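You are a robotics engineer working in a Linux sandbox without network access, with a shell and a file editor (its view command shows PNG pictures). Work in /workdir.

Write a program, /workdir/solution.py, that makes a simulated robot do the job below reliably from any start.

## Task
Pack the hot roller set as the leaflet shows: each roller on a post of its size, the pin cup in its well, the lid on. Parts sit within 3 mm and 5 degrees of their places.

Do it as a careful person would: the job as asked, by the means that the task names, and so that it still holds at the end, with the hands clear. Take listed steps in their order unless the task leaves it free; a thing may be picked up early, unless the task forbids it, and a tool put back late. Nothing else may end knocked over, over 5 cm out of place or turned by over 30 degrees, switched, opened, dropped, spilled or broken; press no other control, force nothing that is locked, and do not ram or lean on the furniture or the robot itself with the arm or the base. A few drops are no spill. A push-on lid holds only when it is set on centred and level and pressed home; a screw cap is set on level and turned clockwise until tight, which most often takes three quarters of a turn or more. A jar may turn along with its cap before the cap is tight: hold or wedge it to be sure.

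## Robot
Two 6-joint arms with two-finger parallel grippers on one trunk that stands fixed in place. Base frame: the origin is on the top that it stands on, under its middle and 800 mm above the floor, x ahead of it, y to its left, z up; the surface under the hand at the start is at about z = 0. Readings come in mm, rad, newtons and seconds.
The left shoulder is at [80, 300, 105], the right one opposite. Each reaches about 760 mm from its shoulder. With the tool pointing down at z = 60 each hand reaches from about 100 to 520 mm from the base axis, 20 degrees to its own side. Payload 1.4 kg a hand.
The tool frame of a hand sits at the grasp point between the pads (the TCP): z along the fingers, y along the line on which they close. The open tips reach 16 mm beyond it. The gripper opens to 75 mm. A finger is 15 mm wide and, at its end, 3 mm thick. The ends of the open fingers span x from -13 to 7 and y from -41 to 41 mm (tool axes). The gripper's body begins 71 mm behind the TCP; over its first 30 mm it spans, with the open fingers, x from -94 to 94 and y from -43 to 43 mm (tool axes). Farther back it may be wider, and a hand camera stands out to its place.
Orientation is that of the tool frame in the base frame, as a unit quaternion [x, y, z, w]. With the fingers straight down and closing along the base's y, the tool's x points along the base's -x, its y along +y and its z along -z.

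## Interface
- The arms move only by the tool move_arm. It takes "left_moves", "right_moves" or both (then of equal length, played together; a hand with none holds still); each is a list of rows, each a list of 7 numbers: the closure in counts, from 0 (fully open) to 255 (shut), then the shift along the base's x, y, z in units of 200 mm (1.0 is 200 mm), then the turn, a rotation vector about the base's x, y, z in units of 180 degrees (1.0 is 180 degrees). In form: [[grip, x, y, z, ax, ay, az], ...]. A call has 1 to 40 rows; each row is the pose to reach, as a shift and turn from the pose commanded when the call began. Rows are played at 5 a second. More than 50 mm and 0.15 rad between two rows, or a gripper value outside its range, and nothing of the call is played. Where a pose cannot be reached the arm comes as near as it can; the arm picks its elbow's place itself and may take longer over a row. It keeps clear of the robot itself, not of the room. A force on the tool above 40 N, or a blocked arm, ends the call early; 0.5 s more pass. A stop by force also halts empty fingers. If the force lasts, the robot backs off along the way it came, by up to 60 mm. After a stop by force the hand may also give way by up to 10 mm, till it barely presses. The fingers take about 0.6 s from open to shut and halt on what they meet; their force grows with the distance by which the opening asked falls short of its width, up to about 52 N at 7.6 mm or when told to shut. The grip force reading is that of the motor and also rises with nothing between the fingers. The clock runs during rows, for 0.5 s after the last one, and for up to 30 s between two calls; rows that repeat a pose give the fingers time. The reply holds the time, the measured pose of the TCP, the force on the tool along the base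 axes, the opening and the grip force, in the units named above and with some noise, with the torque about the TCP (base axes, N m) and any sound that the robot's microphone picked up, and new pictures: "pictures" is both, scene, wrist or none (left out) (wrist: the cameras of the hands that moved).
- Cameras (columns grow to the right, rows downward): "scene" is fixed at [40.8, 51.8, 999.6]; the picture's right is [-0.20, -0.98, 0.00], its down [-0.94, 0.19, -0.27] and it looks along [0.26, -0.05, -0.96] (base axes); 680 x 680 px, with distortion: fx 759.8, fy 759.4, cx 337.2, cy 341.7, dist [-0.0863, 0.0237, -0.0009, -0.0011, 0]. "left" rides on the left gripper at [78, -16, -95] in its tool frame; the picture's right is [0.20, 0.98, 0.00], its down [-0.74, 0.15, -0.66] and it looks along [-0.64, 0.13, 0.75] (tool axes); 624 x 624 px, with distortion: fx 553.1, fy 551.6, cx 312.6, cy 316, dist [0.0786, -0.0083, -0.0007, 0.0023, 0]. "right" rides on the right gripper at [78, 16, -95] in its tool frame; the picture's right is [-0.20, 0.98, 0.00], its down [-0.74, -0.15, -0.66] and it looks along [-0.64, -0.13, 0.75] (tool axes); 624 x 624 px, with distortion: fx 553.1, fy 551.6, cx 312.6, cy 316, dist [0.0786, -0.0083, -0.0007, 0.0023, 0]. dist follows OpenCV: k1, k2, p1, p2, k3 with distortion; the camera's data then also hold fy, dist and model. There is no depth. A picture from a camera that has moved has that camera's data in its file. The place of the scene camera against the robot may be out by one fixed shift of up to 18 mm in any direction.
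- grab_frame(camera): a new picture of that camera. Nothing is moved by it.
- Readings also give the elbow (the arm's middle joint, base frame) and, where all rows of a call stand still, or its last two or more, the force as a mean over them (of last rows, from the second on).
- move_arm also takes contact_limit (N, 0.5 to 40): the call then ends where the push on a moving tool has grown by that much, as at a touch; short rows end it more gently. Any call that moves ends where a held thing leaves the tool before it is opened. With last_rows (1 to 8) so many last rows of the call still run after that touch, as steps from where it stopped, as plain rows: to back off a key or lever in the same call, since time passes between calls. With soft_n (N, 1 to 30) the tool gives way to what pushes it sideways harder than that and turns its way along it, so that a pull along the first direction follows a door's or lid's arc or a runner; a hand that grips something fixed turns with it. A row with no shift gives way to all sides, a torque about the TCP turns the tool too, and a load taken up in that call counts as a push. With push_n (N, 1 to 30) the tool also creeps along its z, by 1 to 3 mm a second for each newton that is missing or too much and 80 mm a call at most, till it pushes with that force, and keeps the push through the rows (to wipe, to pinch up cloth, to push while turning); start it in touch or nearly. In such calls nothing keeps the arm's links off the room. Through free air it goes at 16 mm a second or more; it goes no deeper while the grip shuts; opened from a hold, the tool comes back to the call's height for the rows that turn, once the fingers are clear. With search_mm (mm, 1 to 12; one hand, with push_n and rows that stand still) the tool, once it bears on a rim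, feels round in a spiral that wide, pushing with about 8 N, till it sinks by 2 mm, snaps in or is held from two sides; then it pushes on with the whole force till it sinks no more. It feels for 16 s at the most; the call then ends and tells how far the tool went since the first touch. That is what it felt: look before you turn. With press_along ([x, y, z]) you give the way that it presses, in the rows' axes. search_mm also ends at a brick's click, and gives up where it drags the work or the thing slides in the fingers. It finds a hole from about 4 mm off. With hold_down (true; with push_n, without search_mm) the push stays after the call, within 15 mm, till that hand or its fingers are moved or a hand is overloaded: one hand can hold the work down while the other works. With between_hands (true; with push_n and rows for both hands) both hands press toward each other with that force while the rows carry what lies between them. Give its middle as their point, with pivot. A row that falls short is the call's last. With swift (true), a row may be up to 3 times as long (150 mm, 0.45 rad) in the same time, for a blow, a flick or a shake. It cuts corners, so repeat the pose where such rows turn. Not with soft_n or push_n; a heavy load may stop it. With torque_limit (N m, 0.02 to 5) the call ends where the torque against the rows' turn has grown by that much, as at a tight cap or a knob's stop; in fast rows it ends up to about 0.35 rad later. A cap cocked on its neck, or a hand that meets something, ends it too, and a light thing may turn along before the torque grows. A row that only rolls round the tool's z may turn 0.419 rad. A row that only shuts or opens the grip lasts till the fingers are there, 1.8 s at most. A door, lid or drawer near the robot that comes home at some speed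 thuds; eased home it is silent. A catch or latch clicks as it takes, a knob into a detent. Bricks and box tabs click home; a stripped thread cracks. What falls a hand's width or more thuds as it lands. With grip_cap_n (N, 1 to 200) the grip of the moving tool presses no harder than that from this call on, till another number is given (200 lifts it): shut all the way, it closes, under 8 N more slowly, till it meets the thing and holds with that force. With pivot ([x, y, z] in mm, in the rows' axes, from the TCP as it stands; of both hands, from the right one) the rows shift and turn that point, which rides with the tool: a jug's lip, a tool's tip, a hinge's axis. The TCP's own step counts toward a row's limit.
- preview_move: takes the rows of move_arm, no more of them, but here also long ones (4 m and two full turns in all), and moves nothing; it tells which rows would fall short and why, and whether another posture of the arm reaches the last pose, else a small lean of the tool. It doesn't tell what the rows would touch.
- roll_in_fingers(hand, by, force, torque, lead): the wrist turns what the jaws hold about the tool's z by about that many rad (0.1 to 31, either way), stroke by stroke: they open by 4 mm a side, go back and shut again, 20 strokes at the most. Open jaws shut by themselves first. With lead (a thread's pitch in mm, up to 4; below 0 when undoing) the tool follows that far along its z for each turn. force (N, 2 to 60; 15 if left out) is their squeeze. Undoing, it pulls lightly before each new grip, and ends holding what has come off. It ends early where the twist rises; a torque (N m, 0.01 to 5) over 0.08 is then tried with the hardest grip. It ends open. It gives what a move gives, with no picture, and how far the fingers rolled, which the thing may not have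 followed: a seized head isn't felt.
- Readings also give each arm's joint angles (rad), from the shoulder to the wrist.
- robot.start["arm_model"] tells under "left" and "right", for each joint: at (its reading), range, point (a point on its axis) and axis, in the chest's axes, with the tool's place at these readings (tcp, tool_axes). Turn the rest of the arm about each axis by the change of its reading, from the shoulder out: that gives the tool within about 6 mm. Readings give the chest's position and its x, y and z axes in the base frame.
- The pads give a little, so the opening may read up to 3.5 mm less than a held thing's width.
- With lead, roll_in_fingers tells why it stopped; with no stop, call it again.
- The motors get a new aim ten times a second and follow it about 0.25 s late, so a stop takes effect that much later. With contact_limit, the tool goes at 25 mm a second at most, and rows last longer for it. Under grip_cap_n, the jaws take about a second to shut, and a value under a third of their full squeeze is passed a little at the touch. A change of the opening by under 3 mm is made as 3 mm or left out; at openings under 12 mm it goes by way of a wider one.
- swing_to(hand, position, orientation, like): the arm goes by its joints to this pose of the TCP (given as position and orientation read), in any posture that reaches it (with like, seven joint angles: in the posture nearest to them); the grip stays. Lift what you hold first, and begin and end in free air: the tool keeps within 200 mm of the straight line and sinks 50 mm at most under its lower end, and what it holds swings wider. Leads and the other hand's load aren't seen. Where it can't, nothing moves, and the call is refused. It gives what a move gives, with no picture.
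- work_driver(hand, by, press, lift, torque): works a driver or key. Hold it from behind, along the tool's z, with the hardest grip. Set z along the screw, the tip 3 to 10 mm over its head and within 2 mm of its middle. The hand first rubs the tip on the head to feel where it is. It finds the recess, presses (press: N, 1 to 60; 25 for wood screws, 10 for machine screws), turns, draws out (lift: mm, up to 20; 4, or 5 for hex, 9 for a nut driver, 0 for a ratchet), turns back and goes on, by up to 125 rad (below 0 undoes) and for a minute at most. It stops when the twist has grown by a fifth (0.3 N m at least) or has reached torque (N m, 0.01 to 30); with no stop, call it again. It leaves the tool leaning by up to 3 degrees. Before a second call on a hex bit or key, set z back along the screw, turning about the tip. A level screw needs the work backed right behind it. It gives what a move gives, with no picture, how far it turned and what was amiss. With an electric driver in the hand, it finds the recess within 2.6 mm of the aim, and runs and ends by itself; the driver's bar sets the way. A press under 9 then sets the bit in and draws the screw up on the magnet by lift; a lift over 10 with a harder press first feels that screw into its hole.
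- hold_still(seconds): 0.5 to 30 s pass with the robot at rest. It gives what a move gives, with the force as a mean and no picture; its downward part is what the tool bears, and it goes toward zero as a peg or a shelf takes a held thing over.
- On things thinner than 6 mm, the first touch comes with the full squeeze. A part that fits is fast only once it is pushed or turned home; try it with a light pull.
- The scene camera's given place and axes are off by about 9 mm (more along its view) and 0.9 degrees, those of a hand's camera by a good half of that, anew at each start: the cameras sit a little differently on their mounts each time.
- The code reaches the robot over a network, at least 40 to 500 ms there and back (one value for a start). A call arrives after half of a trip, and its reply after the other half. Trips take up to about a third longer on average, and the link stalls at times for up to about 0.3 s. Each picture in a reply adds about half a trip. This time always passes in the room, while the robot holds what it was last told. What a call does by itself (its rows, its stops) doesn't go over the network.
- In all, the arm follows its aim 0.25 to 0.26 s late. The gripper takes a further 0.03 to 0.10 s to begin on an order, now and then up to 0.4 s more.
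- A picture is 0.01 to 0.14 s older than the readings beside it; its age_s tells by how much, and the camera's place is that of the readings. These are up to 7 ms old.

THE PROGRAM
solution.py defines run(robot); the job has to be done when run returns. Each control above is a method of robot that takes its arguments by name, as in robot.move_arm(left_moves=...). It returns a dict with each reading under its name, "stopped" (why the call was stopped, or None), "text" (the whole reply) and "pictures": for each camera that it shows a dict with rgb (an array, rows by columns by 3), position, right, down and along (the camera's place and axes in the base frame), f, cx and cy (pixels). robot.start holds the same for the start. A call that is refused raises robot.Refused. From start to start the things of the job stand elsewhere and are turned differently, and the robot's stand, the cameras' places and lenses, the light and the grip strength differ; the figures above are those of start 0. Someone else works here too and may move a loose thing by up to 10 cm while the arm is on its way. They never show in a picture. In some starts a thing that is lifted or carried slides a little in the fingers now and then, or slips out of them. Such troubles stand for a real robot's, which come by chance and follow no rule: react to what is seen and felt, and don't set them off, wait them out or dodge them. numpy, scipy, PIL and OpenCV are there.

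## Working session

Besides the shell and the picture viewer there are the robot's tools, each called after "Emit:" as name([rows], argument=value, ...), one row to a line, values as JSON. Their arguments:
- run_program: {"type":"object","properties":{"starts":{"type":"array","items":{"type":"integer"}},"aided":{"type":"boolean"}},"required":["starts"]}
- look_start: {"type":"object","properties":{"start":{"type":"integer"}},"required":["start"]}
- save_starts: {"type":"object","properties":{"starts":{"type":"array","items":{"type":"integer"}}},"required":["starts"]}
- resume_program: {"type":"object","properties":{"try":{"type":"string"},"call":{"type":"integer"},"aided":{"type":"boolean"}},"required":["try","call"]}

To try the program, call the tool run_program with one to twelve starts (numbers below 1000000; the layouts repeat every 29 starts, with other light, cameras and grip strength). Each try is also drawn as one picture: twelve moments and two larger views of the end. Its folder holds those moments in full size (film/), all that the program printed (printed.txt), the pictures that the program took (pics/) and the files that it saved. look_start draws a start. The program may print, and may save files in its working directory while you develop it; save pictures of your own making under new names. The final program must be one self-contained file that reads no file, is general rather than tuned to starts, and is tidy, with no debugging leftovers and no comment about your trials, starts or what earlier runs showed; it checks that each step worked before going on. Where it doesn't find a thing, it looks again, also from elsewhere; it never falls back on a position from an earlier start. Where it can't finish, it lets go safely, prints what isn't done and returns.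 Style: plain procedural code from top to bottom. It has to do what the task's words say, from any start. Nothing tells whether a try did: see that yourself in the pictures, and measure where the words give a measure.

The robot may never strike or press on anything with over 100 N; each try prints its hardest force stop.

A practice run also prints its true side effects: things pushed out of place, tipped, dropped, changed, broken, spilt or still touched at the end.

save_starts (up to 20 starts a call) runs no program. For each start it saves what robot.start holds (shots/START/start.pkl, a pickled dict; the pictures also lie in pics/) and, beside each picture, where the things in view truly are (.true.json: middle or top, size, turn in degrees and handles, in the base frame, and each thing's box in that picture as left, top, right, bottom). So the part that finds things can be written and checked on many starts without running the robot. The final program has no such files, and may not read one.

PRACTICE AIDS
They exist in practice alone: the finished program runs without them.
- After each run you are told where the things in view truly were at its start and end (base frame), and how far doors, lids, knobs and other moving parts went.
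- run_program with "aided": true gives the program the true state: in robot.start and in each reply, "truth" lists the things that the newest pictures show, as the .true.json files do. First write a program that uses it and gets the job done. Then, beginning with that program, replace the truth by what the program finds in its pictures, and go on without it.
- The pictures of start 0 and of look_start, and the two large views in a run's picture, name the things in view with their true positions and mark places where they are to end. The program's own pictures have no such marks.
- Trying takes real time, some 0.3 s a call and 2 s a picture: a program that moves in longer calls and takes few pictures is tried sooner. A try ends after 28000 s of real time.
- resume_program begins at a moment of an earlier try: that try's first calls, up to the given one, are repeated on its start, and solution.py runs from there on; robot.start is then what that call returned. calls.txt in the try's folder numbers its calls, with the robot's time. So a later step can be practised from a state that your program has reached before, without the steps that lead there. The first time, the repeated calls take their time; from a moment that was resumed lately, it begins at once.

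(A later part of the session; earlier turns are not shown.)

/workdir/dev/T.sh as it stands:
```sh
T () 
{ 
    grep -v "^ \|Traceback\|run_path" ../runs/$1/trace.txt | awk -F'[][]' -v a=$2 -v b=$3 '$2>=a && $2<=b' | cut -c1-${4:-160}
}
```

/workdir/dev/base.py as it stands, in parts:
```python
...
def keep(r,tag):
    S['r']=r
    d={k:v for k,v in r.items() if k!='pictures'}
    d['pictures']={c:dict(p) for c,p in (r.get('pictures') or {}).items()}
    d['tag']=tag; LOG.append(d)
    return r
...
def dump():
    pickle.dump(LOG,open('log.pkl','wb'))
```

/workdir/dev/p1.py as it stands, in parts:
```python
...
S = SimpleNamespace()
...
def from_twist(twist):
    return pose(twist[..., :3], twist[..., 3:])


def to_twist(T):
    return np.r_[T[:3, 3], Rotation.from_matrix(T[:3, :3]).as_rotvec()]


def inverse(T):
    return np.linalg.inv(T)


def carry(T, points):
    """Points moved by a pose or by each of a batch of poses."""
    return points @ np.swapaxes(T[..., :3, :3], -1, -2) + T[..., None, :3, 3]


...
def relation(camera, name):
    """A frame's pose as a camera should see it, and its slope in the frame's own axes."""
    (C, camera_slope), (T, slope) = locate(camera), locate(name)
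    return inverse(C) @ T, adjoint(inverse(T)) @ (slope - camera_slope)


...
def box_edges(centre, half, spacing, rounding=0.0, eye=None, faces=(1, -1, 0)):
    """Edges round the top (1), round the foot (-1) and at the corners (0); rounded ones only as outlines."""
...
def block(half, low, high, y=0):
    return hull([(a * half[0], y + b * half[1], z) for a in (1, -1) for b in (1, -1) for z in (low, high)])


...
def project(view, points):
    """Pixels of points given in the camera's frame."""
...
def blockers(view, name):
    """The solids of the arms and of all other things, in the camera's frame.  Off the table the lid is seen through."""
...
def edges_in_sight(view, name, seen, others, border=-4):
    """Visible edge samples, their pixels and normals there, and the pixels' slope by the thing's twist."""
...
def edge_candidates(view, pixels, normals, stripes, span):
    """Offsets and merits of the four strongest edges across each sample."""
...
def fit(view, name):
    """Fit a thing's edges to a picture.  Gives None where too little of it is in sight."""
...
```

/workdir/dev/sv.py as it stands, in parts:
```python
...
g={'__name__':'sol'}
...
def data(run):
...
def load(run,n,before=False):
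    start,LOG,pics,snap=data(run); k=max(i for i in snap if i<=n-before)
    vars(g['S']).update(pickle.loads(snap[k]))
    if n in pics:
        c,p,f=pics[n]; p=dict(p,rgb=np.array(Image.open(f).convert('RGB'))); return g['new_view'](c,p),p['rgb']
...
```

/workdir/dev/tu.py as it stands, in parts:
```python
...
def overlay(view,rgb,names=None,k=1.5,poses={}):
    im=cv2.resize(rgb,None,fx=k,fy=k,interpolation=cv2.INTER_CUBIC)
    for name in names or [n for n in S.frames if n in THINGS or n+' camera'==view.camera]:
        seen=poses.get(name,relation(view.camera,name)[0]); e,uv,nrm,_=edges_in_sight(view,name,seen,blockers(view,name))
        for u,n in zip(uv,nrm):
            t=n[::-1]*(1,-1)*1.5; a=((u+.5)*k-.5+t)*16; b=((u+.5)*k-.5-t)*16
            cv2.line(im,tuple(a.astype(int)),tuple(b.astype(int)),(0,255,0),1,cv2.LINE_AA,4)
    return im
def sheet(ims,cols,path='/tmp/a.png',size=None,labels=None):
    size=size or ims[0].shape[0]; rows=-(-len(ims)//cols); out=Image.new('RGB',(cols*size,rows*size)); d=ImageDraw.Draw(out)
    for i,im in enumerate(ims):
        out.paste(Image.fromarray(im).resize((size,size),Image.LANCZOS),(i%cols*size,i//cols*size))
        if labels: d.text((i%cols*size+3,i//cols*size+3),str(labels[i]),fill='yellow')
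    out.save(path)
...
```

```bash
cd /workdir/dev; . ./T.sh; grep -n "plan lid" ../runs/019_start6*/trace.txt | cut -c1-160; cat ../runs/019_start67/trace.txt | sed -n '/plan lid/,$p' | cut -c1-170 | head -70
```

```text
../runs/019_start62/trace.txt:299:[226] plan lid [ 303.5 -407.     5. ] right cost 3.5 gap 9 pitch 20 None
../runs/019_start63/trace.txt:308:[214] plan lid [ 316.5 -259.3    4.9] right cost 2.5 gap 9 pitch 20 None
../runs/019_start64/trace.txt:345:[245] plan lid [ 324.8 -302.1    4.7] right cost 2.8 gap 9 pitch 25 None
../runs/019_start65/trace.txt:298:[215] plan lid [ 291.5 -412.2    4.8] right cost 3.0 gap 9 pitch 20 None
../runs/019_start66/trace.txt:285:[214] plan lid [ 300.1 -413.3    5. ] right cost 4.4 gap 9 pitch 20 None
../runs/019_start67/trace.txt:290:[199] plan lid [ 300.8 -319.4    5.2] right cost 2.0 gap 9 pitch 20 None
[199] plan lid [ 300.8 -319.4    5.2] right cost 2.0 gap 9 pitch 20 None
[200] travel right [ 300.8 -318.6  145.7] err [-0.8  1.1  1.2  0.1 -0.2  0. ] F[-1.3  0.4  0.3] w35.0 t510.8
[201] look right ok  BAD 
[201] follow lid True ld:109/.77/.72/.6 None [ 301.3 -318.4    5.    -0.5   -0.1    0.2]
[201]   settle err [-0.8 -0.   7.5 -0.1 -0.3 -0.2] sag [-0.1  0.1 -0.1 -0.1 -0.  -0.1] F[-1.3  0.4  0.3] w35.0 t510.8
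[202]   glide  [ 301.2 -317.5  105.5] err [-1.   0.1 -0.9  0.   0.5  0.1] F[0.5 0.3 0.3] w35.0 t513.6
[202]   settle err [-1.   0.1 -0.9 -0.   0.4 -0.1] sag [-0.1  0.  -0.1 -0.1 -0.1 -0.1] F[0.5 0.3 0.3] w35.0 t513.6
[203] grip (0, 45) F[-1.3  0.8 -0.8] w17.6 t515.7
[204]   glide  [ 300.2 -317.5  129.1] err [-4.3  0.2 -4.9 -0.1  1.1  0. ] F[-0.9  0.8 -3.3] w17.6 t517.6
[204] == take lid None [None, 'lid']
[205] travel right [291.4 -61.2 238.3] err [-0.8 -1.1 -6.2 -1.   1.1  0.8] F[-0.8 -1.2 -3.6] w17.6 t523.7
[206] look right ok ce mt l2 l3 m1 m2 s1 s3 BAD 
[206] follow lid True ld:86/.64/.63/1.0 right [ 39.5   1.6  93.5 -21.   -0.9  -0.5]
[207] travel right [299.5 -50.2 187.8] err [ 0.1 -1.8 -4.4 -0.6  1.1  0.4] F[ 1.8  1.1 -1.8] w17.6 t526.9
[208] look right ok ce l1 l2 l3 m1 m2 s1 s3 BAD mt:161/.38/.33/-1.0
[208] follow lid True ld:94/.57/.53/1.0 right [ 38.6   2.4  94.4 -20.7  -1.6  -1.5]
[209]   glide  [299.2 -51.1 156. ] err [-0.5 -2.  -0.6 -0.2  0.8  0.5] F[-1.1 -1.3 -1.3] w17.6 t529.5
[210] look right ok l1 l2 l3 m1 m3 s1 s2 s3 BAD mt:114/.46/.41/-1.0
[210] follow lid True ld:90/.61/.56/1.0 right [ 38.6   2.6  94.4 -21.   -1.7  -1.6]
[218]   settle err [-1.7 -3.9  1.6 -1.1  0.5 -0.2] sag [-0.1 -0.4 -0.4 -0.6 -0.3 -0.2] F[ 1.2  1.2 -0.1] w17.6 t540.7
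[219]   DIP [-2.5  2.4  3.2 -0.2  0.  -0.8] F[2.2 1.9 4.2] w17.6 t543.4
[220]   glide  [299.1 -51.6 156. ] err [-0.4 -1.1 -4.2 -0.1  0.6  0.6] F[-2.5 -0.1 -3.1] w17.6 t544.9
[221] look right ok l1 l2 l3 m1 m3 s1 s2 s3 BAD mt:111/.43/.36/-1.0
[221] follow lid True ld:92/.58/.52/1.0 right [ 41.    3.1  93.3 -22.6  -2.   -2. ]
[229]   settle err [-4.7 -3.8 -1.7 -1.   0.4 -0.4] sag [-0.1 -0.4 -0.7 -0.7 -0.3 -0.5] F[ 0.4 -0.1 -0.9] w17.6 t556.7
[230]   DIP [-5.5  4.   6.1 -0.1  0.5 -0.7] F[0.5 1.3 4.9] w17.6 t559.2
[231]   glide  [301.2 -51.6 156. ] err [-4.3 -2.4 -3.2 -0.7  1.   0.7] F[-2.4 -1.2 -3.7] w17.6 t560.6
[232] look right ok l1 l2 l3 m1 m3 s1 s2 s3 BAD mt:115/.40/.32/-1.0
[232] follow lid True ld:95/.59/.54/1.0 right [ 41.    3.1  93.2 -22.5  -1.9  -1.7]
[240]   settle err [-6.3 -3.9 -1.1 -1.   0.8 -0.2] sag [-0.1 -0.4 -0.8 -0.8 -0.4 -0.7] F[-1.  -1.1 -3.6] w17.6 t572.0
[241]   DIP [-5.8  6.6  6.2  0.3  0.5 -0.3] F[0.7 1.9 4.3] w17.6 t574.7
[242]   glide  [297.3 -51.6 155.9] err [-1.1 -1.4 -2.2 -0.5  0.7  0.2] F[ 2.   2.5 -0.7] w17.6 t576.1
[243] look right ok l1 l2 l3 m1 m3 s1 s2 s3 BAD mt:118/.43/.35/-1.0
[243] follow lid True ld:95/.58/.51/1.0 right [ 41.3   2.8  93.2 -22.5  -1.7  -1.7]
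[251]   settle err [-2.2 -3.  -0.4 -0.7  0.4 -0.1] sag [-0.1 -0.5 -0.8 -0.9 -0.4 -0.7] F[1.6 1.1 0.3] w17.6 t587.2
[252]   DIP [-5.1  3.3  6.9 -0.2  0.4 -0.2] F[1.3 0.7 4.5] w17.6 t589.7
[253]   glide  [300.3 -48.2 155.9] err [-2.9 -2.8 -1.4 -0.5  0.7  0.3] F[-0.5  0.4 -1.7] w17.6 t591.3
[254] look right ok l1 l2 l3 m1 m3 s1 s2 s3 BAD mt:120/.44/.37/-1.0
[254] follow lid True ld:93/.60/.55/1.0 right [ 41.6   2.7  92.8 -22.7  -1.8  -1.9]
[262]   settle err [-4.2 -4.5  1.  -0.9  0.6 -0.3] sag [-0.1 -0.5 -0.9 -1.1 -0.4 -0.7] F[ 0.3  0.3 -0.7] w17.6 t602.3
[263]   DIP [-6.5  4.5  3.3  0.4  0.9 -1. ] F[1.2 1.4 3.3] w17.6 t605.0
[264]   glide  [298.2 -54.2 155.8] err [-1.6  0.5 -0.5 -0.   0.1  0.3] F[-0.2  2.2 -1.7] w17.6 t606.5
[265] look right ok l1 l2 l3 m1 m3 s1 s2 s3 BAD mt:120/.45/.41/-1.0
[265] follow lid True ld:93/.58/.53/1.0 right [ 42.2   2.6  92.6 -23.2  -1.6  -2. ]
[273]   settle err [-3.3 -0.5  1.1 -0.3  0.7  0.1] sag [-0.2 -0.4 -0.9 -1.1 -0.5 -0.9] F[-1.8 -0.2 -1.2] w17.6 t617.5
[274]   DIP [-3.3  3.5  7.   0.1  0.1 -0.3] F[-0.1  1.6  3.9] w17.6 t620.1
[275]   glide  [302.7 -52.9 155.9] err [-4.3 -1.9 -1.4 -0.8  0.5  0.7] F[-3.  -1.  -3.4] w17.6 t621.5
[276] look right ok l1 l2 l3 m1 m3 s1 s2 s3 BAD mt:121/.44/.37/-1.0
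[276] follow lid True ld:93/.61/.55/1.0 right [ 42.5   2.6  92.3 -23.4  -1.6  -2. ]
[284]   settle err [-6.3 -3.3  0.6 -0.7  1.1 -0.3] sag [-0.2 -0.4 -0.9 -1.3 -0.4 -1. ] F[-0.2  0.  -1.7] w17.6 t632.5
[285]   DIP [-3.5  6.3  4.2  0.8  0.4 -0.9] F[2.7 2.5 3.6] w17.6 t635.2
[286]   glide  [295.7 -49.8 155.7] err [-0.3 -2.3 -0.7 -0.   0.4  0.1] F[-0.4 -0.9 -1.7] w17.6 t636.7
[287] look right ok l1 l2 l3 m1 m3 s1 s2 s3 BAD mt:121/.46/.40/-1.0
[287] follow lid True ld:93/.59/.52/1.0 right [ 42.7   2.7  92.3 -23.6  -1.7  -2. ]
[295]   settle err [-0.2 -3.5  1.2 -0.6  0.1 -0.2] sag [-0.2 -0.4 -1.  -1.3 -0.5 -1. ] F[-1.   0.  -3.1] w17.6 t647.8
[296]   DIP [-4.8  1.6  6.9 -0.3  0.5 -0.3] F[0.2 0.  4. ] w17.6 t650.3
[296] SETBACK in seat the lid does not go in
[297] RECOVERED
[298] travel right [298.  -52.4 230.6] err [ 2.1  2.   1.2  0.7 -0.4 -0.8] F[-0.6 -0.1 -3.4] w17.6 t654.2
[299] look right ok mt l2 l3 m1 m2 s3 BAD 
[299] follow lid True ld:93/.59/.54/1.0 right [ 44.1   2.6  91.4 -24.2  -1.7  -2.2]
[300] travel right [298.9 -50.7 187.9] err [ 1.8  1.4 -0.5  0.2 -0.  -0.4] F[ 1.1  1.3 -0.2] w17.6 t656.4
[301] look right ok l2 l3 m1 m2 s1 s3 BAD mt:173/.44/.41/-1.0
[301] follow lid True ld:93/.62/.59/1.0 right [ 44.4   2.8  91.2 -24.2  -1.7  -2.3]
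[302]   glide  [299.  -50.3 155.5] err [ 1.6  0.6  2.8  0.2 -0.1 -0.2] F[1.3 0.6 1.5] w17.6 t659.2
[303] look right ok l1 l2 l3 m1 m3 s1 s3 BAD mt:128/.42/.34/-1.0
[303] follow lid True ld:93/.58/.52/1.0 right [ 44.2   2.6  91.4 -24.2  -1.6  -2.1]
[311]   settle err [ 1.2  0.8  4.3 -0.1 -0.2  0. ] sag [-0.3 -0.5 -0.7 -1.  -0.6 -0.7] F[-0.7  1.  -0.9] w17.6 t670.4
[312]   DIP [ 5.4 -1.9 11.3 -1.  -1.8  0.1] F[2.3 2.6 6.1] w17.6 t672.9
[313]   glide  [298.9 -50.6 155.6] err [ 1.4  1.7  0.3  0.2 -0.5 -0.3] F[ 2.3  0.5 -0.9] w17.6 t674.4
```

```bash
cd /workdir/dev; export OMP_NUM_THREADS=1 OPENBLAS_NUM_THREADS=1; cat tu.py; python3 sv.py -r 019_start67:210
```

```text
from PIL import Image, ImageDraw
import pickle, time, json, glob
np.set_printoptions(precision=2,suppress=True,linewidth=190)
def truth_poses(truth):
    out={}; n={k:0 for k in SIZES}
    for t in truth:
        if 'size' not in t: continue
        p=np.array(t['centre'],float); nm=t['name']; yaw=np.radians(t['yaw'])
        if nm=='roller case': out['case']=pose((p[0],p[1],5),(0,0,yaw+np.pi/2))
        if 'mat' in nm: out['mat']=pose((p[0],p[1],5),(0,0,yaw+np.pi/2))
        if 'hair roller' in nm:
            k=kind_of(nm); n[k]+=1
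            if t['tilt']<3: out[f'{k} roller {n[k]}']=pose((p[0],p[1],t['foot_top_z'][0]))
        if nm=='pin cup': out['cup']=pose((p[0],p[1],p[2]-20),(0,0,yaw+np.pi/2))
        if 'lid' in nm: out['lid']=pose((p[0],p[1],p[2]-53),(0,0,yaw))
    return out
def overlay(view,rgb,names=None,k=1.5,poses={}):
    im=cv2.resize(rgb,None,fx=k,fy=k,interpolation=cv2.INTER_CUBIC)
    for name in names or [n for n in S.frames if n in THINGS or n+' camera'==view.camera]:
        seen=poses.get(name,relation(view.camera,name)[0]); e,uv,nrm,_=edges_in_sight(view,name,seen,blockers(view,name))
        for u,n in zip(uv,nrm):
            t=n[::-1]*(1,-1)*1.5; a=((u+.5)*k-.5+t)*16; b=((u+.5)*k-.5-t)*16
            cv2.line(im,tuple(a.astype(int)),tuple(b.astype(int)),(0,255,0),1,cv2.LINE_AA,4)
    return im
def sheet(ims,cols,path='/tmp/a.png',size=None,labels=None):
    size=size or ims[0].shape[0]; rows=-(-len(ims)//cols); out=Image.new('RGB',(cols*size,rows*size)); d=ImageDraw.Draw(out)
    for i,im in enumerate(ims):
        out.paste(Image.fromarray(im).resize((size,size),Image.LANCZOS),(i%cols*size,i//cols*size))
        if labels: d.text((i%cols*size+3,i//cols*size+3),str(labels[i]),fill='yellow')
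    out.save(path)
def fmt(m): return 'None' if m is None else f"n{m.count} q{m.support:.2f} w{m.weakest:.2f} c{-1 if m.colour is None else m.colour:.2f}"
def tw(T): v=to_twist(T); return np.r_[v[:3],np.degrees(v[3:])]
```

View /tmp/a.png

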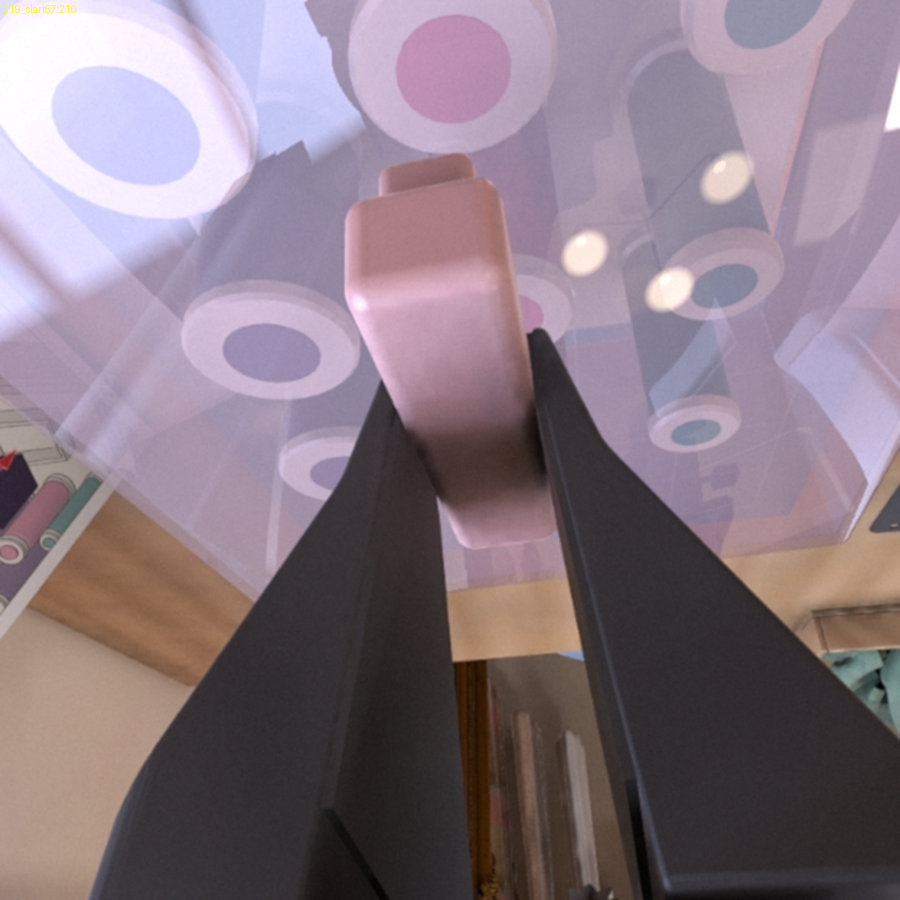

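```bash
cd /workdir/dev; export OMP_NUM_THREADS=1 OPENBLAS_NUM_THREADS=1; grep -h "follow lid" ../runs/019_start6[2-6]/trace.txt ../runs/015_*/trace.txt | cut -c1-120; python3 sv.py 019_start67:210 201 019_start64:247 019_start62:228
```

```text
[228] follow lid True ld:116/.80/.78/.5 None [ 305.  -406.2    4.9    0.2   -0.1    0.7]
[237] follow lid True ld:88/.59/.53/.6 right [ 32.2  -2.6  95.  -18.5   1.4  -0.2]
[239] follow lid True ld:87/.67/.58/.9 right [ 32.2  -2.4  95.1 -18.5   1.5  -0.4]
[241] follow lid True ld:87/.70/.63/.9 right [ 32.   -2.4  95.3 -18.5   1.4  -0.5]
[249] follow lid True ld:119/.78/.73/.9 case [ 0.7  0.7 35.1  0.1  0.4 89.8]
[216] follow lid True ld:124/.74/.69/.5 None [ 315.2 -257.1    4.8   -0.6   -0.1    0.9]
[222] follow lid True ld:94/.69/.64/.9 right [ 34.2   0.7  95.6 -20.2  -0.5   0.1]
[224] follow lid True ld:94/.64/.57/.9 right [ 34.5   0.7  95.8 -20.1  -0.4  -0. ]
[226] follow lid True ld:94/.65/.59/.9 right [ 34.5   0.6  95.8 -20.   -0.3   0. ]
[241] follow lid True ld:127/.67/.61/1.0 case [ 1.   1.8 34.6  0.3  0.2 90.1]
[247] follow lid True ld:122/.72/.68/.2 None [ 325.2 -301.3    4.7   -0.6   -0.1    0.8]
[253] follow lid True ld:88/.74/.71/1.0 right [ 44.7  -0.3  96.3 -24.4  -0.5   0.2]
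[255] follow lid True ld:90/.70/.67/1.0 right [ 44.9  -0.5  96.6 -24.3  -0.4   0.2]
[257] follow lid True ld:90/.68/.63/.9 right [ 45.7  -0.   95.8 -24.5  -0.6  -0.1]
[266] follow lid True ld:111/.64/.56/.1 case [ 0.3  1.5 34.3  0.3  0.2 90.2]
[217] follow lid True ld:118/.76/.72/.2 None [ 292.5 -409.9    4.6   -0.3   -0.1   -0.4]
[222] follow lid True ld:80/.68/.66/.7 right [ 36.    0.3  96.3 -20.4  -1.    0.2]
[224] follow lid True ld:80/.67/.61/.8 right [ 36.1  -0.1  96.4 -20.5  -0.8   0.2]
[226] follow lid True ld:80/.71/.69/.7 right [ 35.8  -0.1  96.6 -20.5  -0.8   0.2]
[233] follow lid True ld:118/.68/.63/1.0 case [ 2.   4.8 31.5  0.3 -0.6 90.1]
[216] follow lid True ld:119/.80/.77/.9 None [ 301.1 -414.3    4.9    0.2   -0.     1.2]
[222] follow lid True ld:85/.68/.60/.7 right [ 36.9   0.   94.7 -20.5   0.3  -0.7]
[224] follow lid True ld:90/.56/.46/.8 right [ 36.1  -1.   96.1 -20.    0.4   0.2]
[226] follow lid True ld:85/.66/.63/.9 right [ 37.4   0.3  94.8 -20.5   0.1  -0.7]
[236] follow lid True ld:117/.76/.74/1.0 case [ 0.6  0.6 35.   0.3  0.5 90.2]
[235] follow lid True ld:119/.79/.77/.7 None [ 300.2 -421.7    4.7   -0.     0.4  179.4]
[243] follow lid True ld:86/.64/.56/.8 right [ 36.2  -0.1  93.6 -20.4   0.4   0.4]
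[244] follow lid None None right [ 36.2  -0.1  93.6 -20.4   0.4   0.4]
[246] follow lid True ld:86/.66/.57/1.0 right [ 36.4  -0.1  93.5 -20.5   0.3   0.5]
[247] follow lid True ld:113/.67/.65/1.0 right [ 36.5   0.7  94.6 -20.2  -0.4   0.5]
[249] follow lid True ld:89/.66/.57/1.0 right [ 35.5  -0.7  94.5 -20.3   0.4   0.2]
[250] follow lid True ld:145/.73/.69/.7 right [ 35.4   0.2  94.5 -20.5  -0.1  -0. ]
[264] follow lid True ld:153/.78/.74/.7 case [  1.2   1.4  35.4  -0.3   0.1 -89.7]
[265] follow lid True ld:118/.76/.73/1.0 case [  0.7   1.7  34.9  -0.4   0.3 -89.8]
[199] follow lid True ld:124/.76/.69/.2 None [ 298.8 -268.2    4.9   -0.1    0.7  179.9]
[204] follow lid True ld:86/.74/.71/.8 right [ 33.6  -0.5  93.9 -20.1  -0.5  -0.2]
[206] follow lid True ld:86/.76/.71/.8 right [ 33.9  -0.6  93.7 -20.1  -0.5  -0.2]
[208] follow lid True ld:86/.73/.69/.8 right [ 33.7  -0.6  93.9 -20.1  -0.5  -0.1]
[218] follow lid True ld:122/.63/.59/.2 case [ -0.3   2.6  34.4  -0.4   0.4 -90.1]
[220] follow lid True ld:118/.72/.67/.6 None [ 295.8 -223.4    5.    -0.3   -0.1   -0.8]
[225] follow lid True ld:82/.61/.56/.8 right [ 42.4  -1.   89.6 -25.    0.1  -0.1]
[227] follow lid True ld:81/.63/.53/.8 right [ 42.8  -0.8  89.7 -25.   -0.   -0. ]
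[229] follow lid True ld:83/.65/.61/.8 right [ 43.3  -0.5  89.  -25.1  -0.2  -0.3]
[242] follow lid True ld:109/.77/.74/1.0 case [ 0.5  2.1 35.3  0.1  0.3 89.9]
```

View /tmp/a.png

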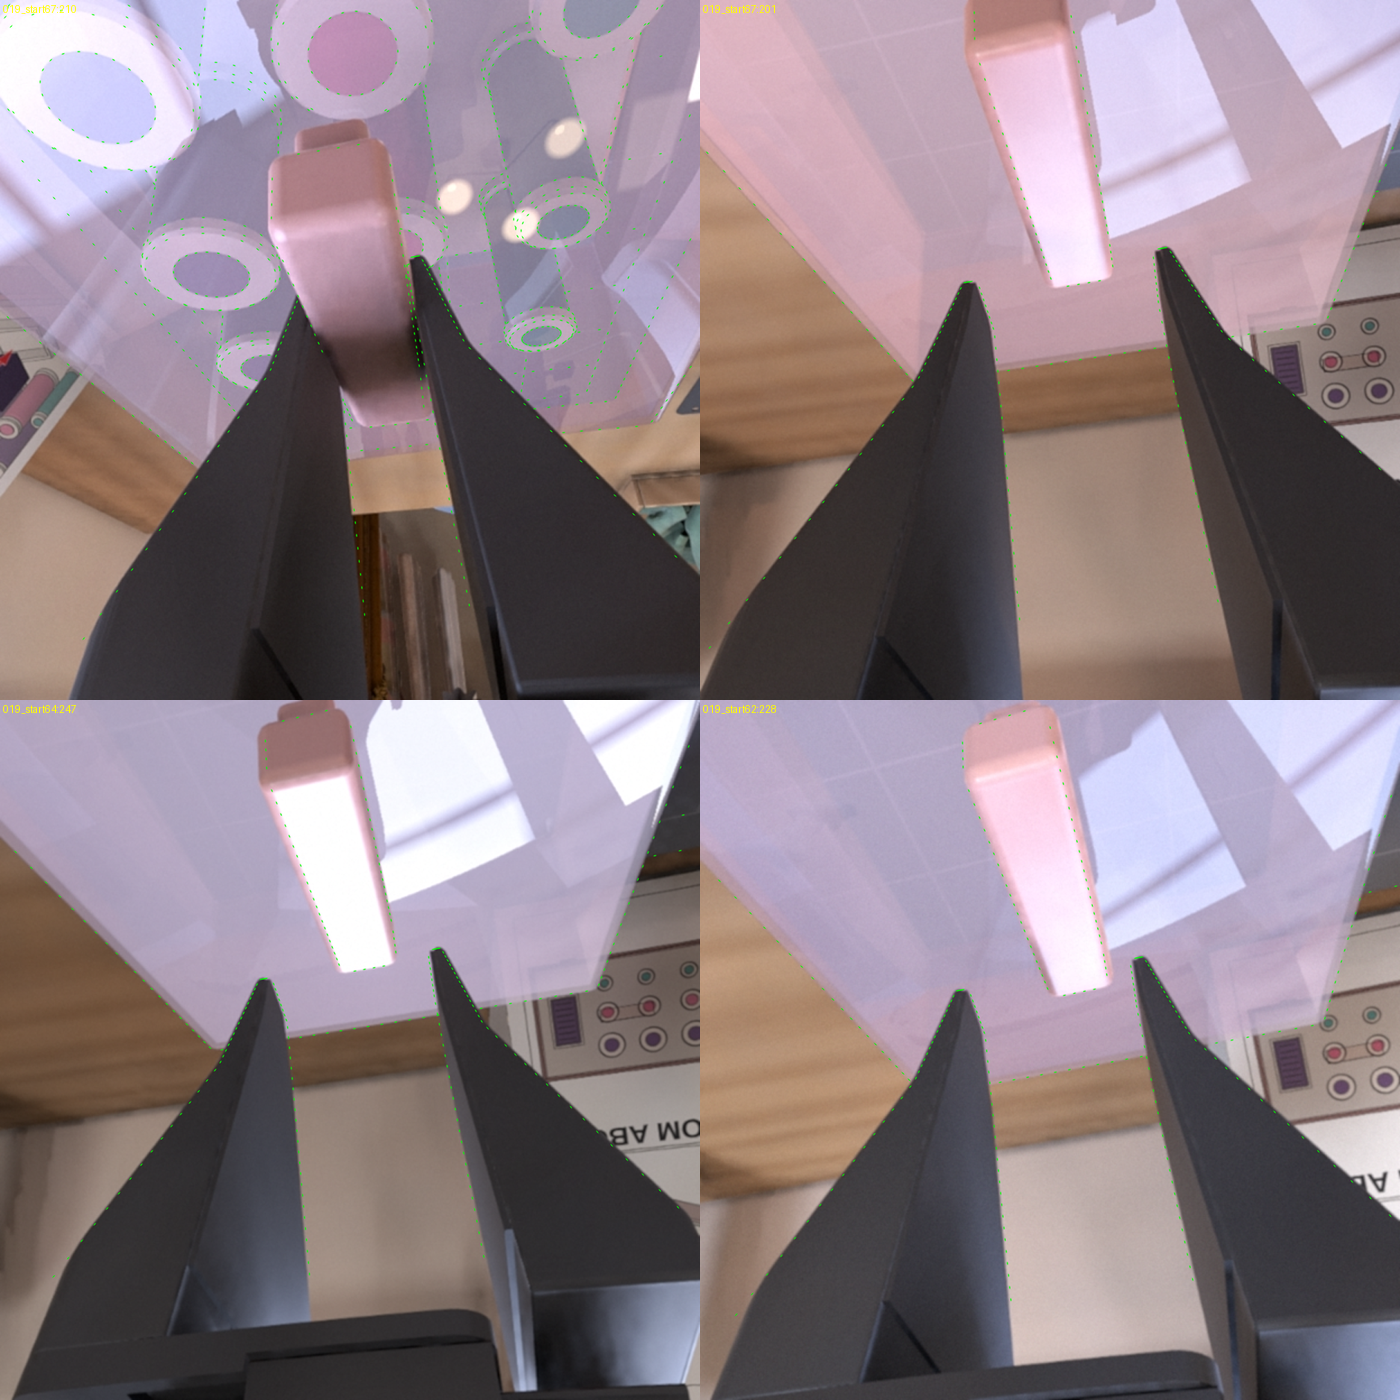

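```bash
cd /workdir/dev; export OMP_NUM_THREADS=1 OPENBLAS_NUM_THREADS=1; grep -l . ../shots/*/pics/*scene*.true.json | head -1 | xargs python3 -c "
import json,sys
d=json.load(open(sys.argv[1]))
for t in (d if isinstance(d,list) else d.get('things',d)):
    if 'lid' in t['name'] or 'cup' in t['name'] or 'case' in t['name']: print(t)
"; grep -h "grip (0" ../runs/019_*/trace.txt | awk '{print $3,$4,$(NF-1)}' | sort | uniq -c
```

```text
{'name': 'roller case', 'centre': [303.0, -100.0, 52.0], 'size': [250.0, 170.0, 94.0], 'yaw': -90.0, 'tilt': 0, 'foot_top_z': [5.0, 99.0], 'box': [301, 254, 513, 413]}
{'name': 'pin cup', 'centre': [181.0, -30.0, 25.0], 'size': [34.0, 68.0, 40.0], 'yaw': -180.0, 'tilt': 0, 'foot_top_z': [5.0, 45.0], 'box': [345, 412, 404, 453]}
{'name': 'clear roller lid', 'centre': [303.0, -365.0, 58.0], 'size': [245.0, 165.0, 106.0], 'yaw': -180.0, 'tilt': 0, 'foot_top_z': [5.0, 111.0], 'box': [511, 187, 642, 395]}
      3 (0, 18) w33.6
      3 (0, 18) w33.7
      1 (0, 28) w20.6
      5 (0, 28) w20.7
      3 (0, 28) w20.8
      6 (0, 28) w20.9
      3 (0, 28) w21.1
      3 (0, 28) w27.5
      2 (0, 28) w27.6
      5 (0, 28) w27.7
      5 (0, 28) w27.8
      4 (0, 28) w28.1
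      1 (0, 28) w28.2
      2 (0, 28) w34.5
      8 (0, 28) w34.6
      2 (0, 28) w34.7
      1 (0, 28) w34.8
      2 (0, 28) w35.0
      2 (0, 28) w35.1
      1 (0, 28) w35.2
      1 (0, 45) w17.6
      3 (0, 45) w17.7
      2 (0, 45) w17.9
```

```bash
cd /workdir/dev; export OMP_NUM_THREADS=1 OPENBLAS_NUM_THREADS=1; cat > l1.py <<'E'
from sv import *
import glob,os
G=g['SimpleNamespace'](**g); S=G.S
out=[]
for d in sorted(glob.glob('/workdir/runs/01[459]_start*')):
    run=os.path.basename(d)
    try: start,LOG,pics,snap=data(run)
    except Exception as e: print(run,e); continue
    for n,(c,p,f) in pics.items():
        if c=='scene': continue
        if n not in snap: continue
        vars(S).update(pickle.loads(snap[n]))
        if 'lid' not in S.frames: continue
        v,rgb=load(run,n)
        seen,_=G.relation(v.camera,'lid')
        h=G.carry(seen,np.array([[0,0,99.]]))[0]; uv=G.project(v,h)
        if h[2]>30 and (uv>30).all() and (uv<594).all() and h[2]<450:
            m=G.fit(v,'lid')
            if m and m.support>0.5:
                out.append((run,n,S.frames['lid'].parent,h[2],m.count,m.support))
print(len(out))
for o in out: print(o[0][3:],o[1],o[2],int(o[3]),o[4],round(o[5],2),end=' | ')
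pickle.dump(out,open('lidviews.pkl','wb'))
E
python3 l1.py
```

```text
131
_start32 30 None 319 200 0.75 | _start32 62 None 376 234 0.76 | _start40 25 case 290 175 0.58 | _start40 29 case 293 186 0.57 | _start42 3 case 269 189 0.55 | _start42 7 case 238 167 0.56 | _start42 24 case 260 174 0.57 | _start42 26 case 263 100 0.62 | _start48 20 case 271 170 0.55 | _start48 37 case 264 166 0.55 | _start53 20 None 329 169 0.69 | _start53 27 None 349 162 0.74 | _start53 29 None 268 134 0.65 | _start53 55 None 286 84 0.77 | _start53 65 None 310 225 0.6 | _start53 81 None 278 127 0.78 | _start58 26 case 274 207 0.51 | _start32 30 None 288 182 0.69 | _start32 42 None 314 189 0.7 | _start32 122 None 388 114 0.66 | _start32 124 None 388 107 0.59 | _start32 129 None 387 137 0.73 | _start32 235 None 142 119 0.8 | _start32 243 right 120 86 0.64 | _start32 246 right 120 86 0.66 | _start32 247 right 308 123 0.66 | _start32 249 right 121 89 0.66 | _start32 250 right 320 145 0.73 | _start32 264 case 324 152 0.78 | _start32 265 case 139 117 0.76 | _start42 26 None 353 171 0.71 | _start42 28 None 276 147 0.68 | _start42 137 None 439 49 0.61 | _start42 139 None 434 30 0.5 | _start42 146 None 425 33 0.53 | _start42 154 None 396 76 0.61 | _start42 156 None 390 63 0.73 | _start42 161 None 383 58 0.52 | _start42 168 None 366 133 0.74 | _start42 170 None 361 130 0.75 | _start42 176 None 354 129 0.69 | _start42 199 None 154 124 0.77 | _start42 204 right 133 86 0.74 | _start42 206 right 133 86 0.75 | _start42 208 right 133 86 0.75 | _start42 218 case 150 121 0.59 | _start53 21 None 328 162 0.68 | _start53 30 None 260 127 0.72 | _start53 152 None 383 85 0.7 | _start53 154 None 376 77 0.68 | _start53 160 None 365 80 0.66 | _start53 183 None 349 143 0.69 | _start53 185 None 344 133 0.67 | _start53 193 None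 336 139 0.69 | _start53 220 None 136 118 0.72 | _start53 225 right 117 80 0.66 | _start53 227 right 117 81 0.63 | _start53 229 right 117 83 0.65 | _start53 242 case 132 108 0.77 | _start62 36 None 306 224 0.68 | _start62 228 None 141 116 0.81 | _start62 237 right 122 89 0.59 | _start62 239 right 123 87 0.66 | _start62 241 right 123 87 0.7 | _start62 249 case 143 119 0.78 | _start63 162 None 402 112 0.75 | _start63 164 None 397 97 0.73 | _start63 170 None 389 87 0.79 | _start63 177 None 357 153 0.76 | _start63 179 None 350 126 0.74 | _start63 184 None 347 138 0.74 | _start63 216 None 155 124 0.75 | _start63 222 right 137 94 0.69 | _start63 224 right 137 94 0.64 | _start63 226 right 136 93 0.65 | _start63 241 case 154 127 0.67 | _start64 35 None 287 161 0.84 | _start64 157 None 405 106 0.78 | _start64 159 None 399 91 0.8 | _start64 164 None 394 88 0.77 | _start64 171 None 367 159 0.74 | _start64 173 None 362 153 0.75 | _start64 182 None 361 158 0.75 | _start64 247 None 146 122 0.72 | _start64 253 right 130 88 0.74 | _start64 255 right 130 90 0.71 | _start64 257 right 129 90 0.69 | _start64 266 case 142 111 0.62 | _start65 33 None 313 225 0.65 | _start65 217 None 144 118 0.77 | _start65 222 right 125 80 0.68 | _start65 224 right 125 80 0.66 | _start65 226 right 125 80 0.7 | _start65 233 case 148 118 0.69 | _start65 236 case 245 121 0.76 | _start66 38 None 314 213 0.73 | _start66 100 None 447 96 0.66 | _start66 107 None 449 104 0.66 | _start66 216 None 138 119 0.8 | _start66 222 right 117 85 0.68 | _start66 224 right 118 91 0.55 | _start66 226 right 117 85 0.66 | _start66 236 case 135 117 0.74 | _start67 35 None 256 109 0.83 | _start67 139 None 436 50 0.68 | _start67 141 None 429 43 0.55 | _start67 154 None 405 85 0.75 | _start67 156 None 400 76 0.67 | _start67 161 None 395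 81 0.71 | _start67 168 None 368 141 0.75 | _start67 170 None 362 125 0.73 | _start67 176 None 358 137 0.67 | _start67 189 None 335 108 0.68 | _start67 201 None 134 109 0.77 | _start67 206 right 110 85 0.64 | _start67 208 right 111 91 0.6 | _start67 210 right 111 90 0.62 | _start67 221 right 111 91 0.58 | _start67 232 right 111 93 0.61 | _start67 243 right 111 94 0.59 | _start67 254 right 111 92 0.6 | _start67 265 right 111 93 0.6 | _start67 276 right 111 93 0.59 | _start67 287 right 111 92 0.59 | _start67 299 right 110 92 0.58 | _start67 301 right 110 93 0.6 | _start67 303 right 110 93 0.57 | _start67 314 right 111 98 0.63 | _start67 325 right 111 95 0.56 | _start67 335 right 111 97 0.6 | _start67 343 case 120 98 0.73 | 
```

```bash
cd /workdir/dev; export OMP_NUM_THREADS=1 OPENBLAS_NUM_THREADS=1; cat > l2.py <<'E'
from sv import *
from scipy.optimize import least_squares
G=g['SimpleNamespace'](**g); S=G.S
np.set_printoptions(precision=2,suppress=True,linewidth=190)
L=[o for o in pickle.load(open('lidviews.pkl','rb')) if o[3]<330 and not(o[0][:3]=='014' and o[2]=='case') and not (o[0]=='019_start67' and 221<o[1]<340)]
names='lx ly lz hx hy foot top round sx sy sr'.split()
P=np.array([121.5,81.5,80,35,10,92,106,3,27,7,1.0])
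def shape(P,eye):
    lx,ly,lz,hx,hy,foot,top,r,sx,sy,sr=P
    return [G.box_edges((0,0,lz/2),(lx,ly,lz/2),6,faces=(1,-1)),G.box_edges((0,0,lz/2),(lx,ly,lz/2),6,2.0,eye,faces=(0,)),
      G.box_edges((0,0,(foot+top)/2),(hx,hy,(top-foot)/2),3,r,eye)]
def setP(P):
    old=g.setdefault('_old',g['outline'])
    g['outline']=lambda n,e: np.vstack(sum(shape(P,e),[])) if n=='lid' else old(n,e)
    lx,ly,lz,hx,hy,foot,top,r,sx,sy,sr=P
    g['SOLIDS']['lid']=np.array([G.block((lx-.6,ly-.6),0,lz),G.block((sx-3,sy-2),lz,top-1),G.block((hx-.3*r-.2,hy-.3*r-.2),foot+.3*r+.2,top-.3*r-.2)])
V=[]
for o in L:
    v,rgb=load(o[0],o[1]); seen,sl=G.relation(v.camera,'lid')
    V.append(G.SimpleNamespace(o=o,v=v,rgb=rgb,seen=seen,others=G.blockers(v,'lid'),prior=seen.copy()))
def match(w,span):
    e,uv,nrm,sl=G.edges_in_sight(w.v,'lid',w.seen,w.others)
    off,mer=G.edge_candidates(w.v,uv,nrm,e[:,6],span)
    return e,uv,nrm,sl,off,mer
def param_slopes(w,P,e,nrm):
    eye=G.inverse(w.seen)[:3,3]; base=np.vstack(sum(shape(P,eye),[]))
    idx=[np.argmin(np.abs(base-x).sum(1)) for x in e]
    out=np.zeros((len(e),8))
    for k in range(8):
        for d in (1e-3,-1e-3):
            Q=P.copy(); Q[k]+=d; b=np.vstack(sum(shape(Q,eye),[]))
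            if b.shape==base.shape: break
        else: continue
        out[:,k]=((G.project(w.v,G.carry(w.seen,b[idx,:3]))-G.project(w.v,G.carry(w.seen,base[idx,:3])))*nrm).sum(1)/d
    return out
P0=P.copy(); PS=np.array([1,1,1,3,3,3,.3,2])
for it,(span,sig) in enumerate([(12,5),(10,4),(9,3),(8,3),(6,2),(6,2),(5,1.5),(5,1.2),(4,1),(4,1),(4,.8),(4,.8)]):
    setP(P); H=np.diag(1/PS**2); b=(P0-P)[:8]/PS**2; keep=[]; sup=[]
    for w in V:
        e,uv,nrm,sl,off,mer=match(w,span)
        sh=mer*np.exp(-.5*(off/sig)**2); sh/=sh.sum(1,keepdims=True)+.15; wt=sh.sum(1); r=(sh*off).sum(1)/(wt+1e-9)
        J=np.c_[sl,param_slopes(w,P,e,nrm)]; W=wt*min(1,40/wt.sum())/sig**2
        A=J.T@(J*W[:,None]); c=J.T@(W*r)
        ps=np.r_[[1/3**2]*3,[1/.03**2]*3]; A[:6,:6]+=np.diag(ps); c[:6]+=ps*G.to_twist(G.inverse(w.seen)@w.prior)
        Ai=np.linalg.inv(A[:6,:6]); H+=A[6:,6:]-A[6:,:6]@Ai@A[:6,6:]; b+=c[6:]-A[6:,:6]@Ai@c[:6]; keep.append((Ai,A,c)); sup.append(wt.mean())
    d=np.linalg.solve(H,b); P[:8]+=d
    for w,(Ai,A,c) in zip(V,keep): w.seen=w.seen@G.from_twist(Ai@(c[:6]-A[:6,6:]@d))
    print(it,P[:8],round(np.mean(sup),3))
print('sd',np.sqrt(np.diag(np.linalg.inv(H))))
setP(P)
pick=[w for w in V if (w.o[0][-2:],w.o[1]) in (('67',210),('64',247),('65',233),('32',250))]
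ims=[]
for w in pick:
    load(w.o[0],w.o[1]); im=G.overlay(w.v,w.rgb,['lid'],k=2,poses={'lid':w.seen}); ims.append(im)
G.sheet(ims,2,size=750)
E
python3 l2.py
```

```text
0 [121.39  81.1   79.98  34.75   9.31  91.66 106.01   1.98] 0.892
1 [121.28  80.96  79.98  34.59   8.95  91.13 106.     1.68] 0.889
2 [121.23  80.93  80.02  34.5    8.76  91.02 105.99   1.46] 0.878
3 [121.17  80.9   80.06  34.45   8.67  90.92 106.     1.39] 0.881
4 [121.16  80.94  80.03  34.48   8.72  90.74 106.03   1.59] 0.855
5 [121.19  80.95  80.    34.52   8.76  90.61 106.05   1.76] 0.86
6 [121.23  81.01  79.91  34.62   8.84  90.44 106.11   2.09] 0.842
7 [121.3   81.04  79.8   34.73   8.9   90.37 106.17   2.39] 0.83
8 [121.3   81.04  79.76  34.83   8.94  90.41 106.24   2.63] 0.82
9 [121.29  81.04  79.76  34.86   8.96  90.46 106.27   2.67] 0.822
10 [121.28  81.05  79.74  34.9    8.97  90.48 106.27   2.69] 0.805
11 [121.24  81.06  79.76  34.91   8.97  90.48 106.28   2.68] 0.805
sd [0.18 0.11 0.15 0.08 0.03 0.19 0.17 0.2 ]
```

View /tmp/a.png

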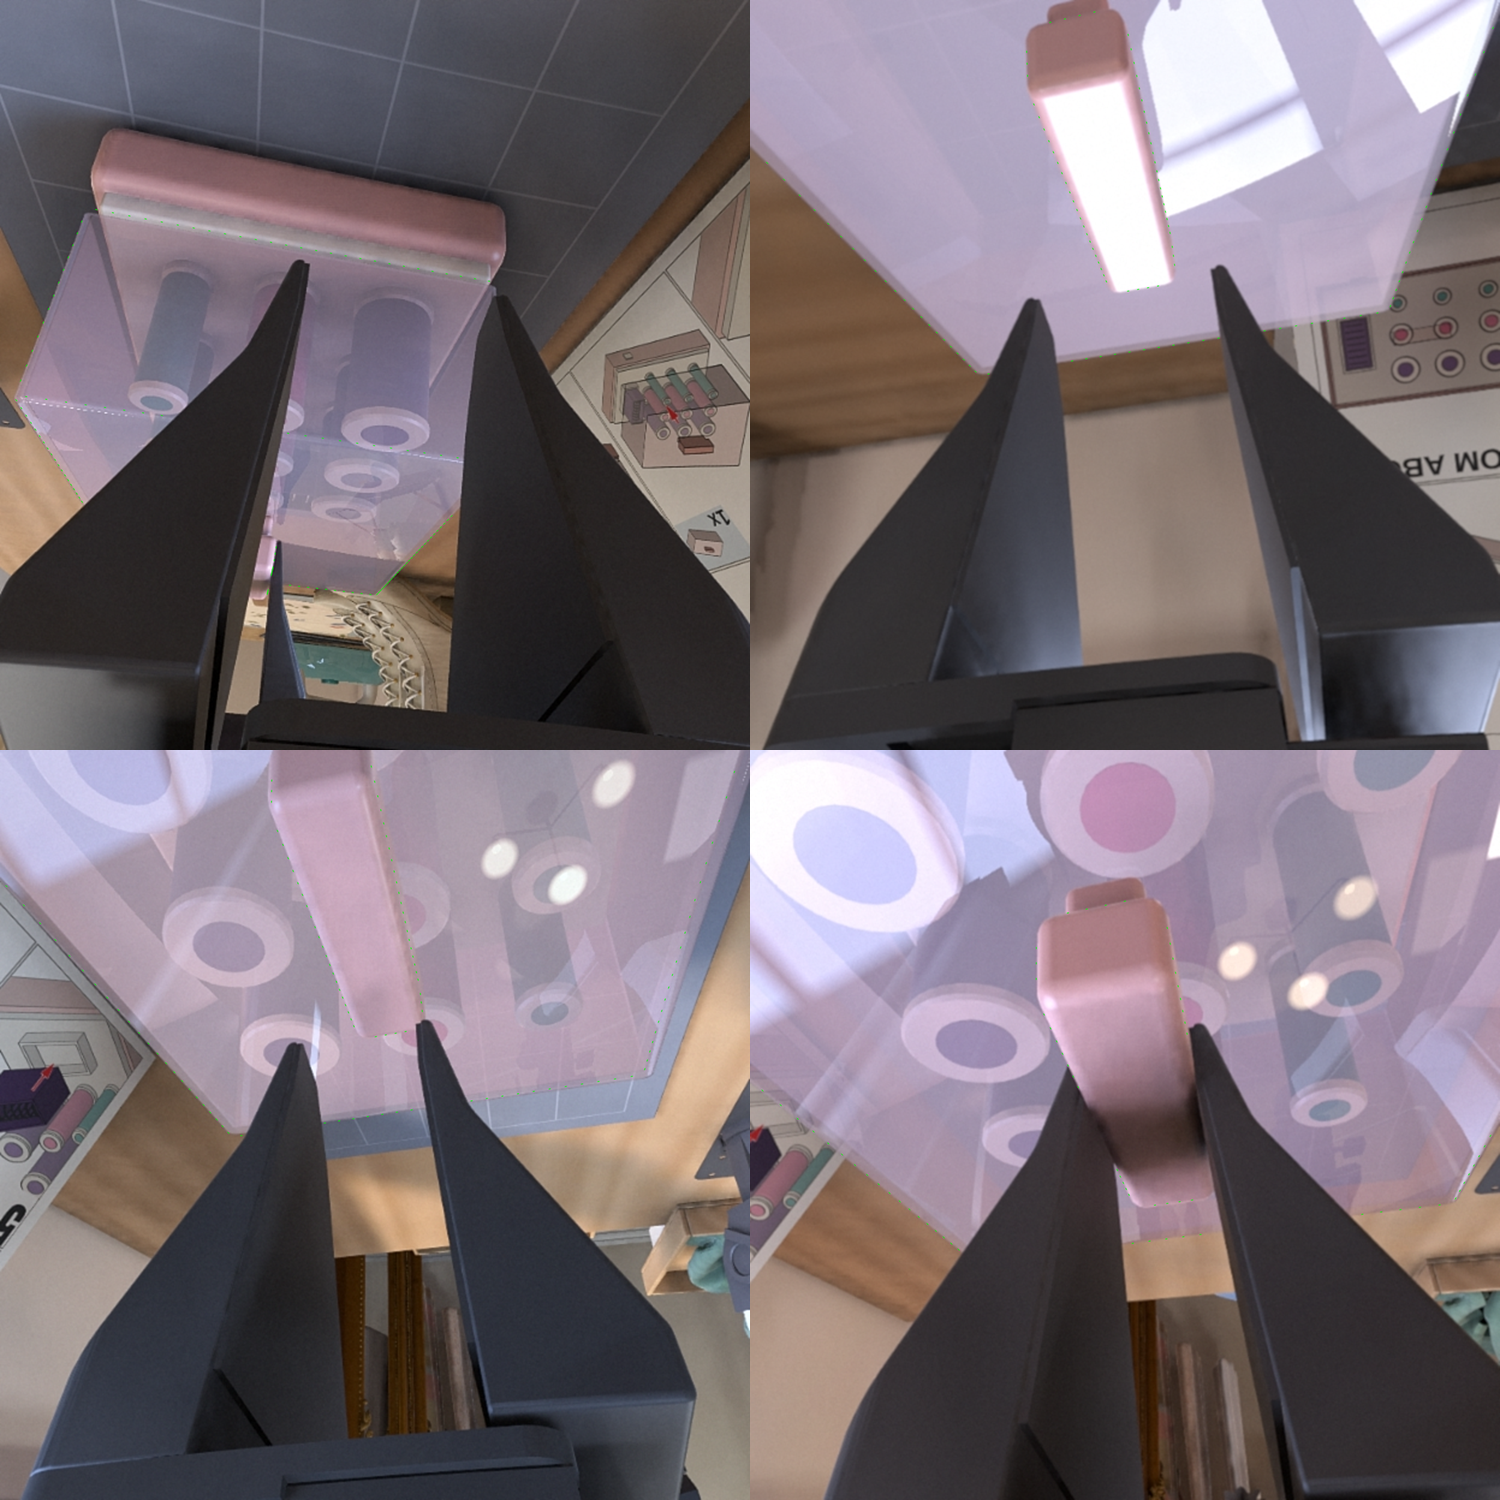

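```bash
cd /workdir/dev; export OMP_NUM_THREADS=1 OPENBLAS_NUM_THREADS=1; cat >> l2.py <<'E'
pickle.dump([(w.o,w.seen) for w in V],open('lidposes.pkl','wb'))
E
python3 l2.py >/dev/null; cat > l3.py <<'E'
from sv import *
import cv2
G=g['SimpleNamespace'](**g); S=G.S
LP=pickle.load(open('lidposes.pkl','rb'))
ims=[];lab=[]
for o,seen in LP:
    if (o[0][-2:],o[1]) in (('67',210),('64',247),('65',233),('32',250),('62',241),('66',226)):
        v,rgb=load(o[0],o[1])
        cs=np.array([(a*121.25,b*81.05,79.75) for a in(1,-1) for b in(1,-1)]); p=G.carry(seen,cs); uv=G.project(v,p)
        ok=[u for u,q in zip(uv,p) if q[2]>30 and (u>0).all() and (u<624).all()]
        for u in ok[:2]:
            x,y=np.clip(u.astype(int)-40,0,624-80); im=rgb[y:y+80,x:x+80].astype(float); im=(im-im.mean())*1.6+140
            im=cv2.resize(im.clip(0,255).astype(np.uint8),None,fx=5,fy=5,interpolation=cv2.INTER_CUBIC)
            cv2.circle(im,tuple(((u-(x,y)+.5)*5).astype(int)),2,(0,255,0),-1); ims.append(im); lab.append(o[:2])
G.sheet(ims[:12],4,size=340,labels=lab)
E
python3 l3.py
```

```text
(no output)
```

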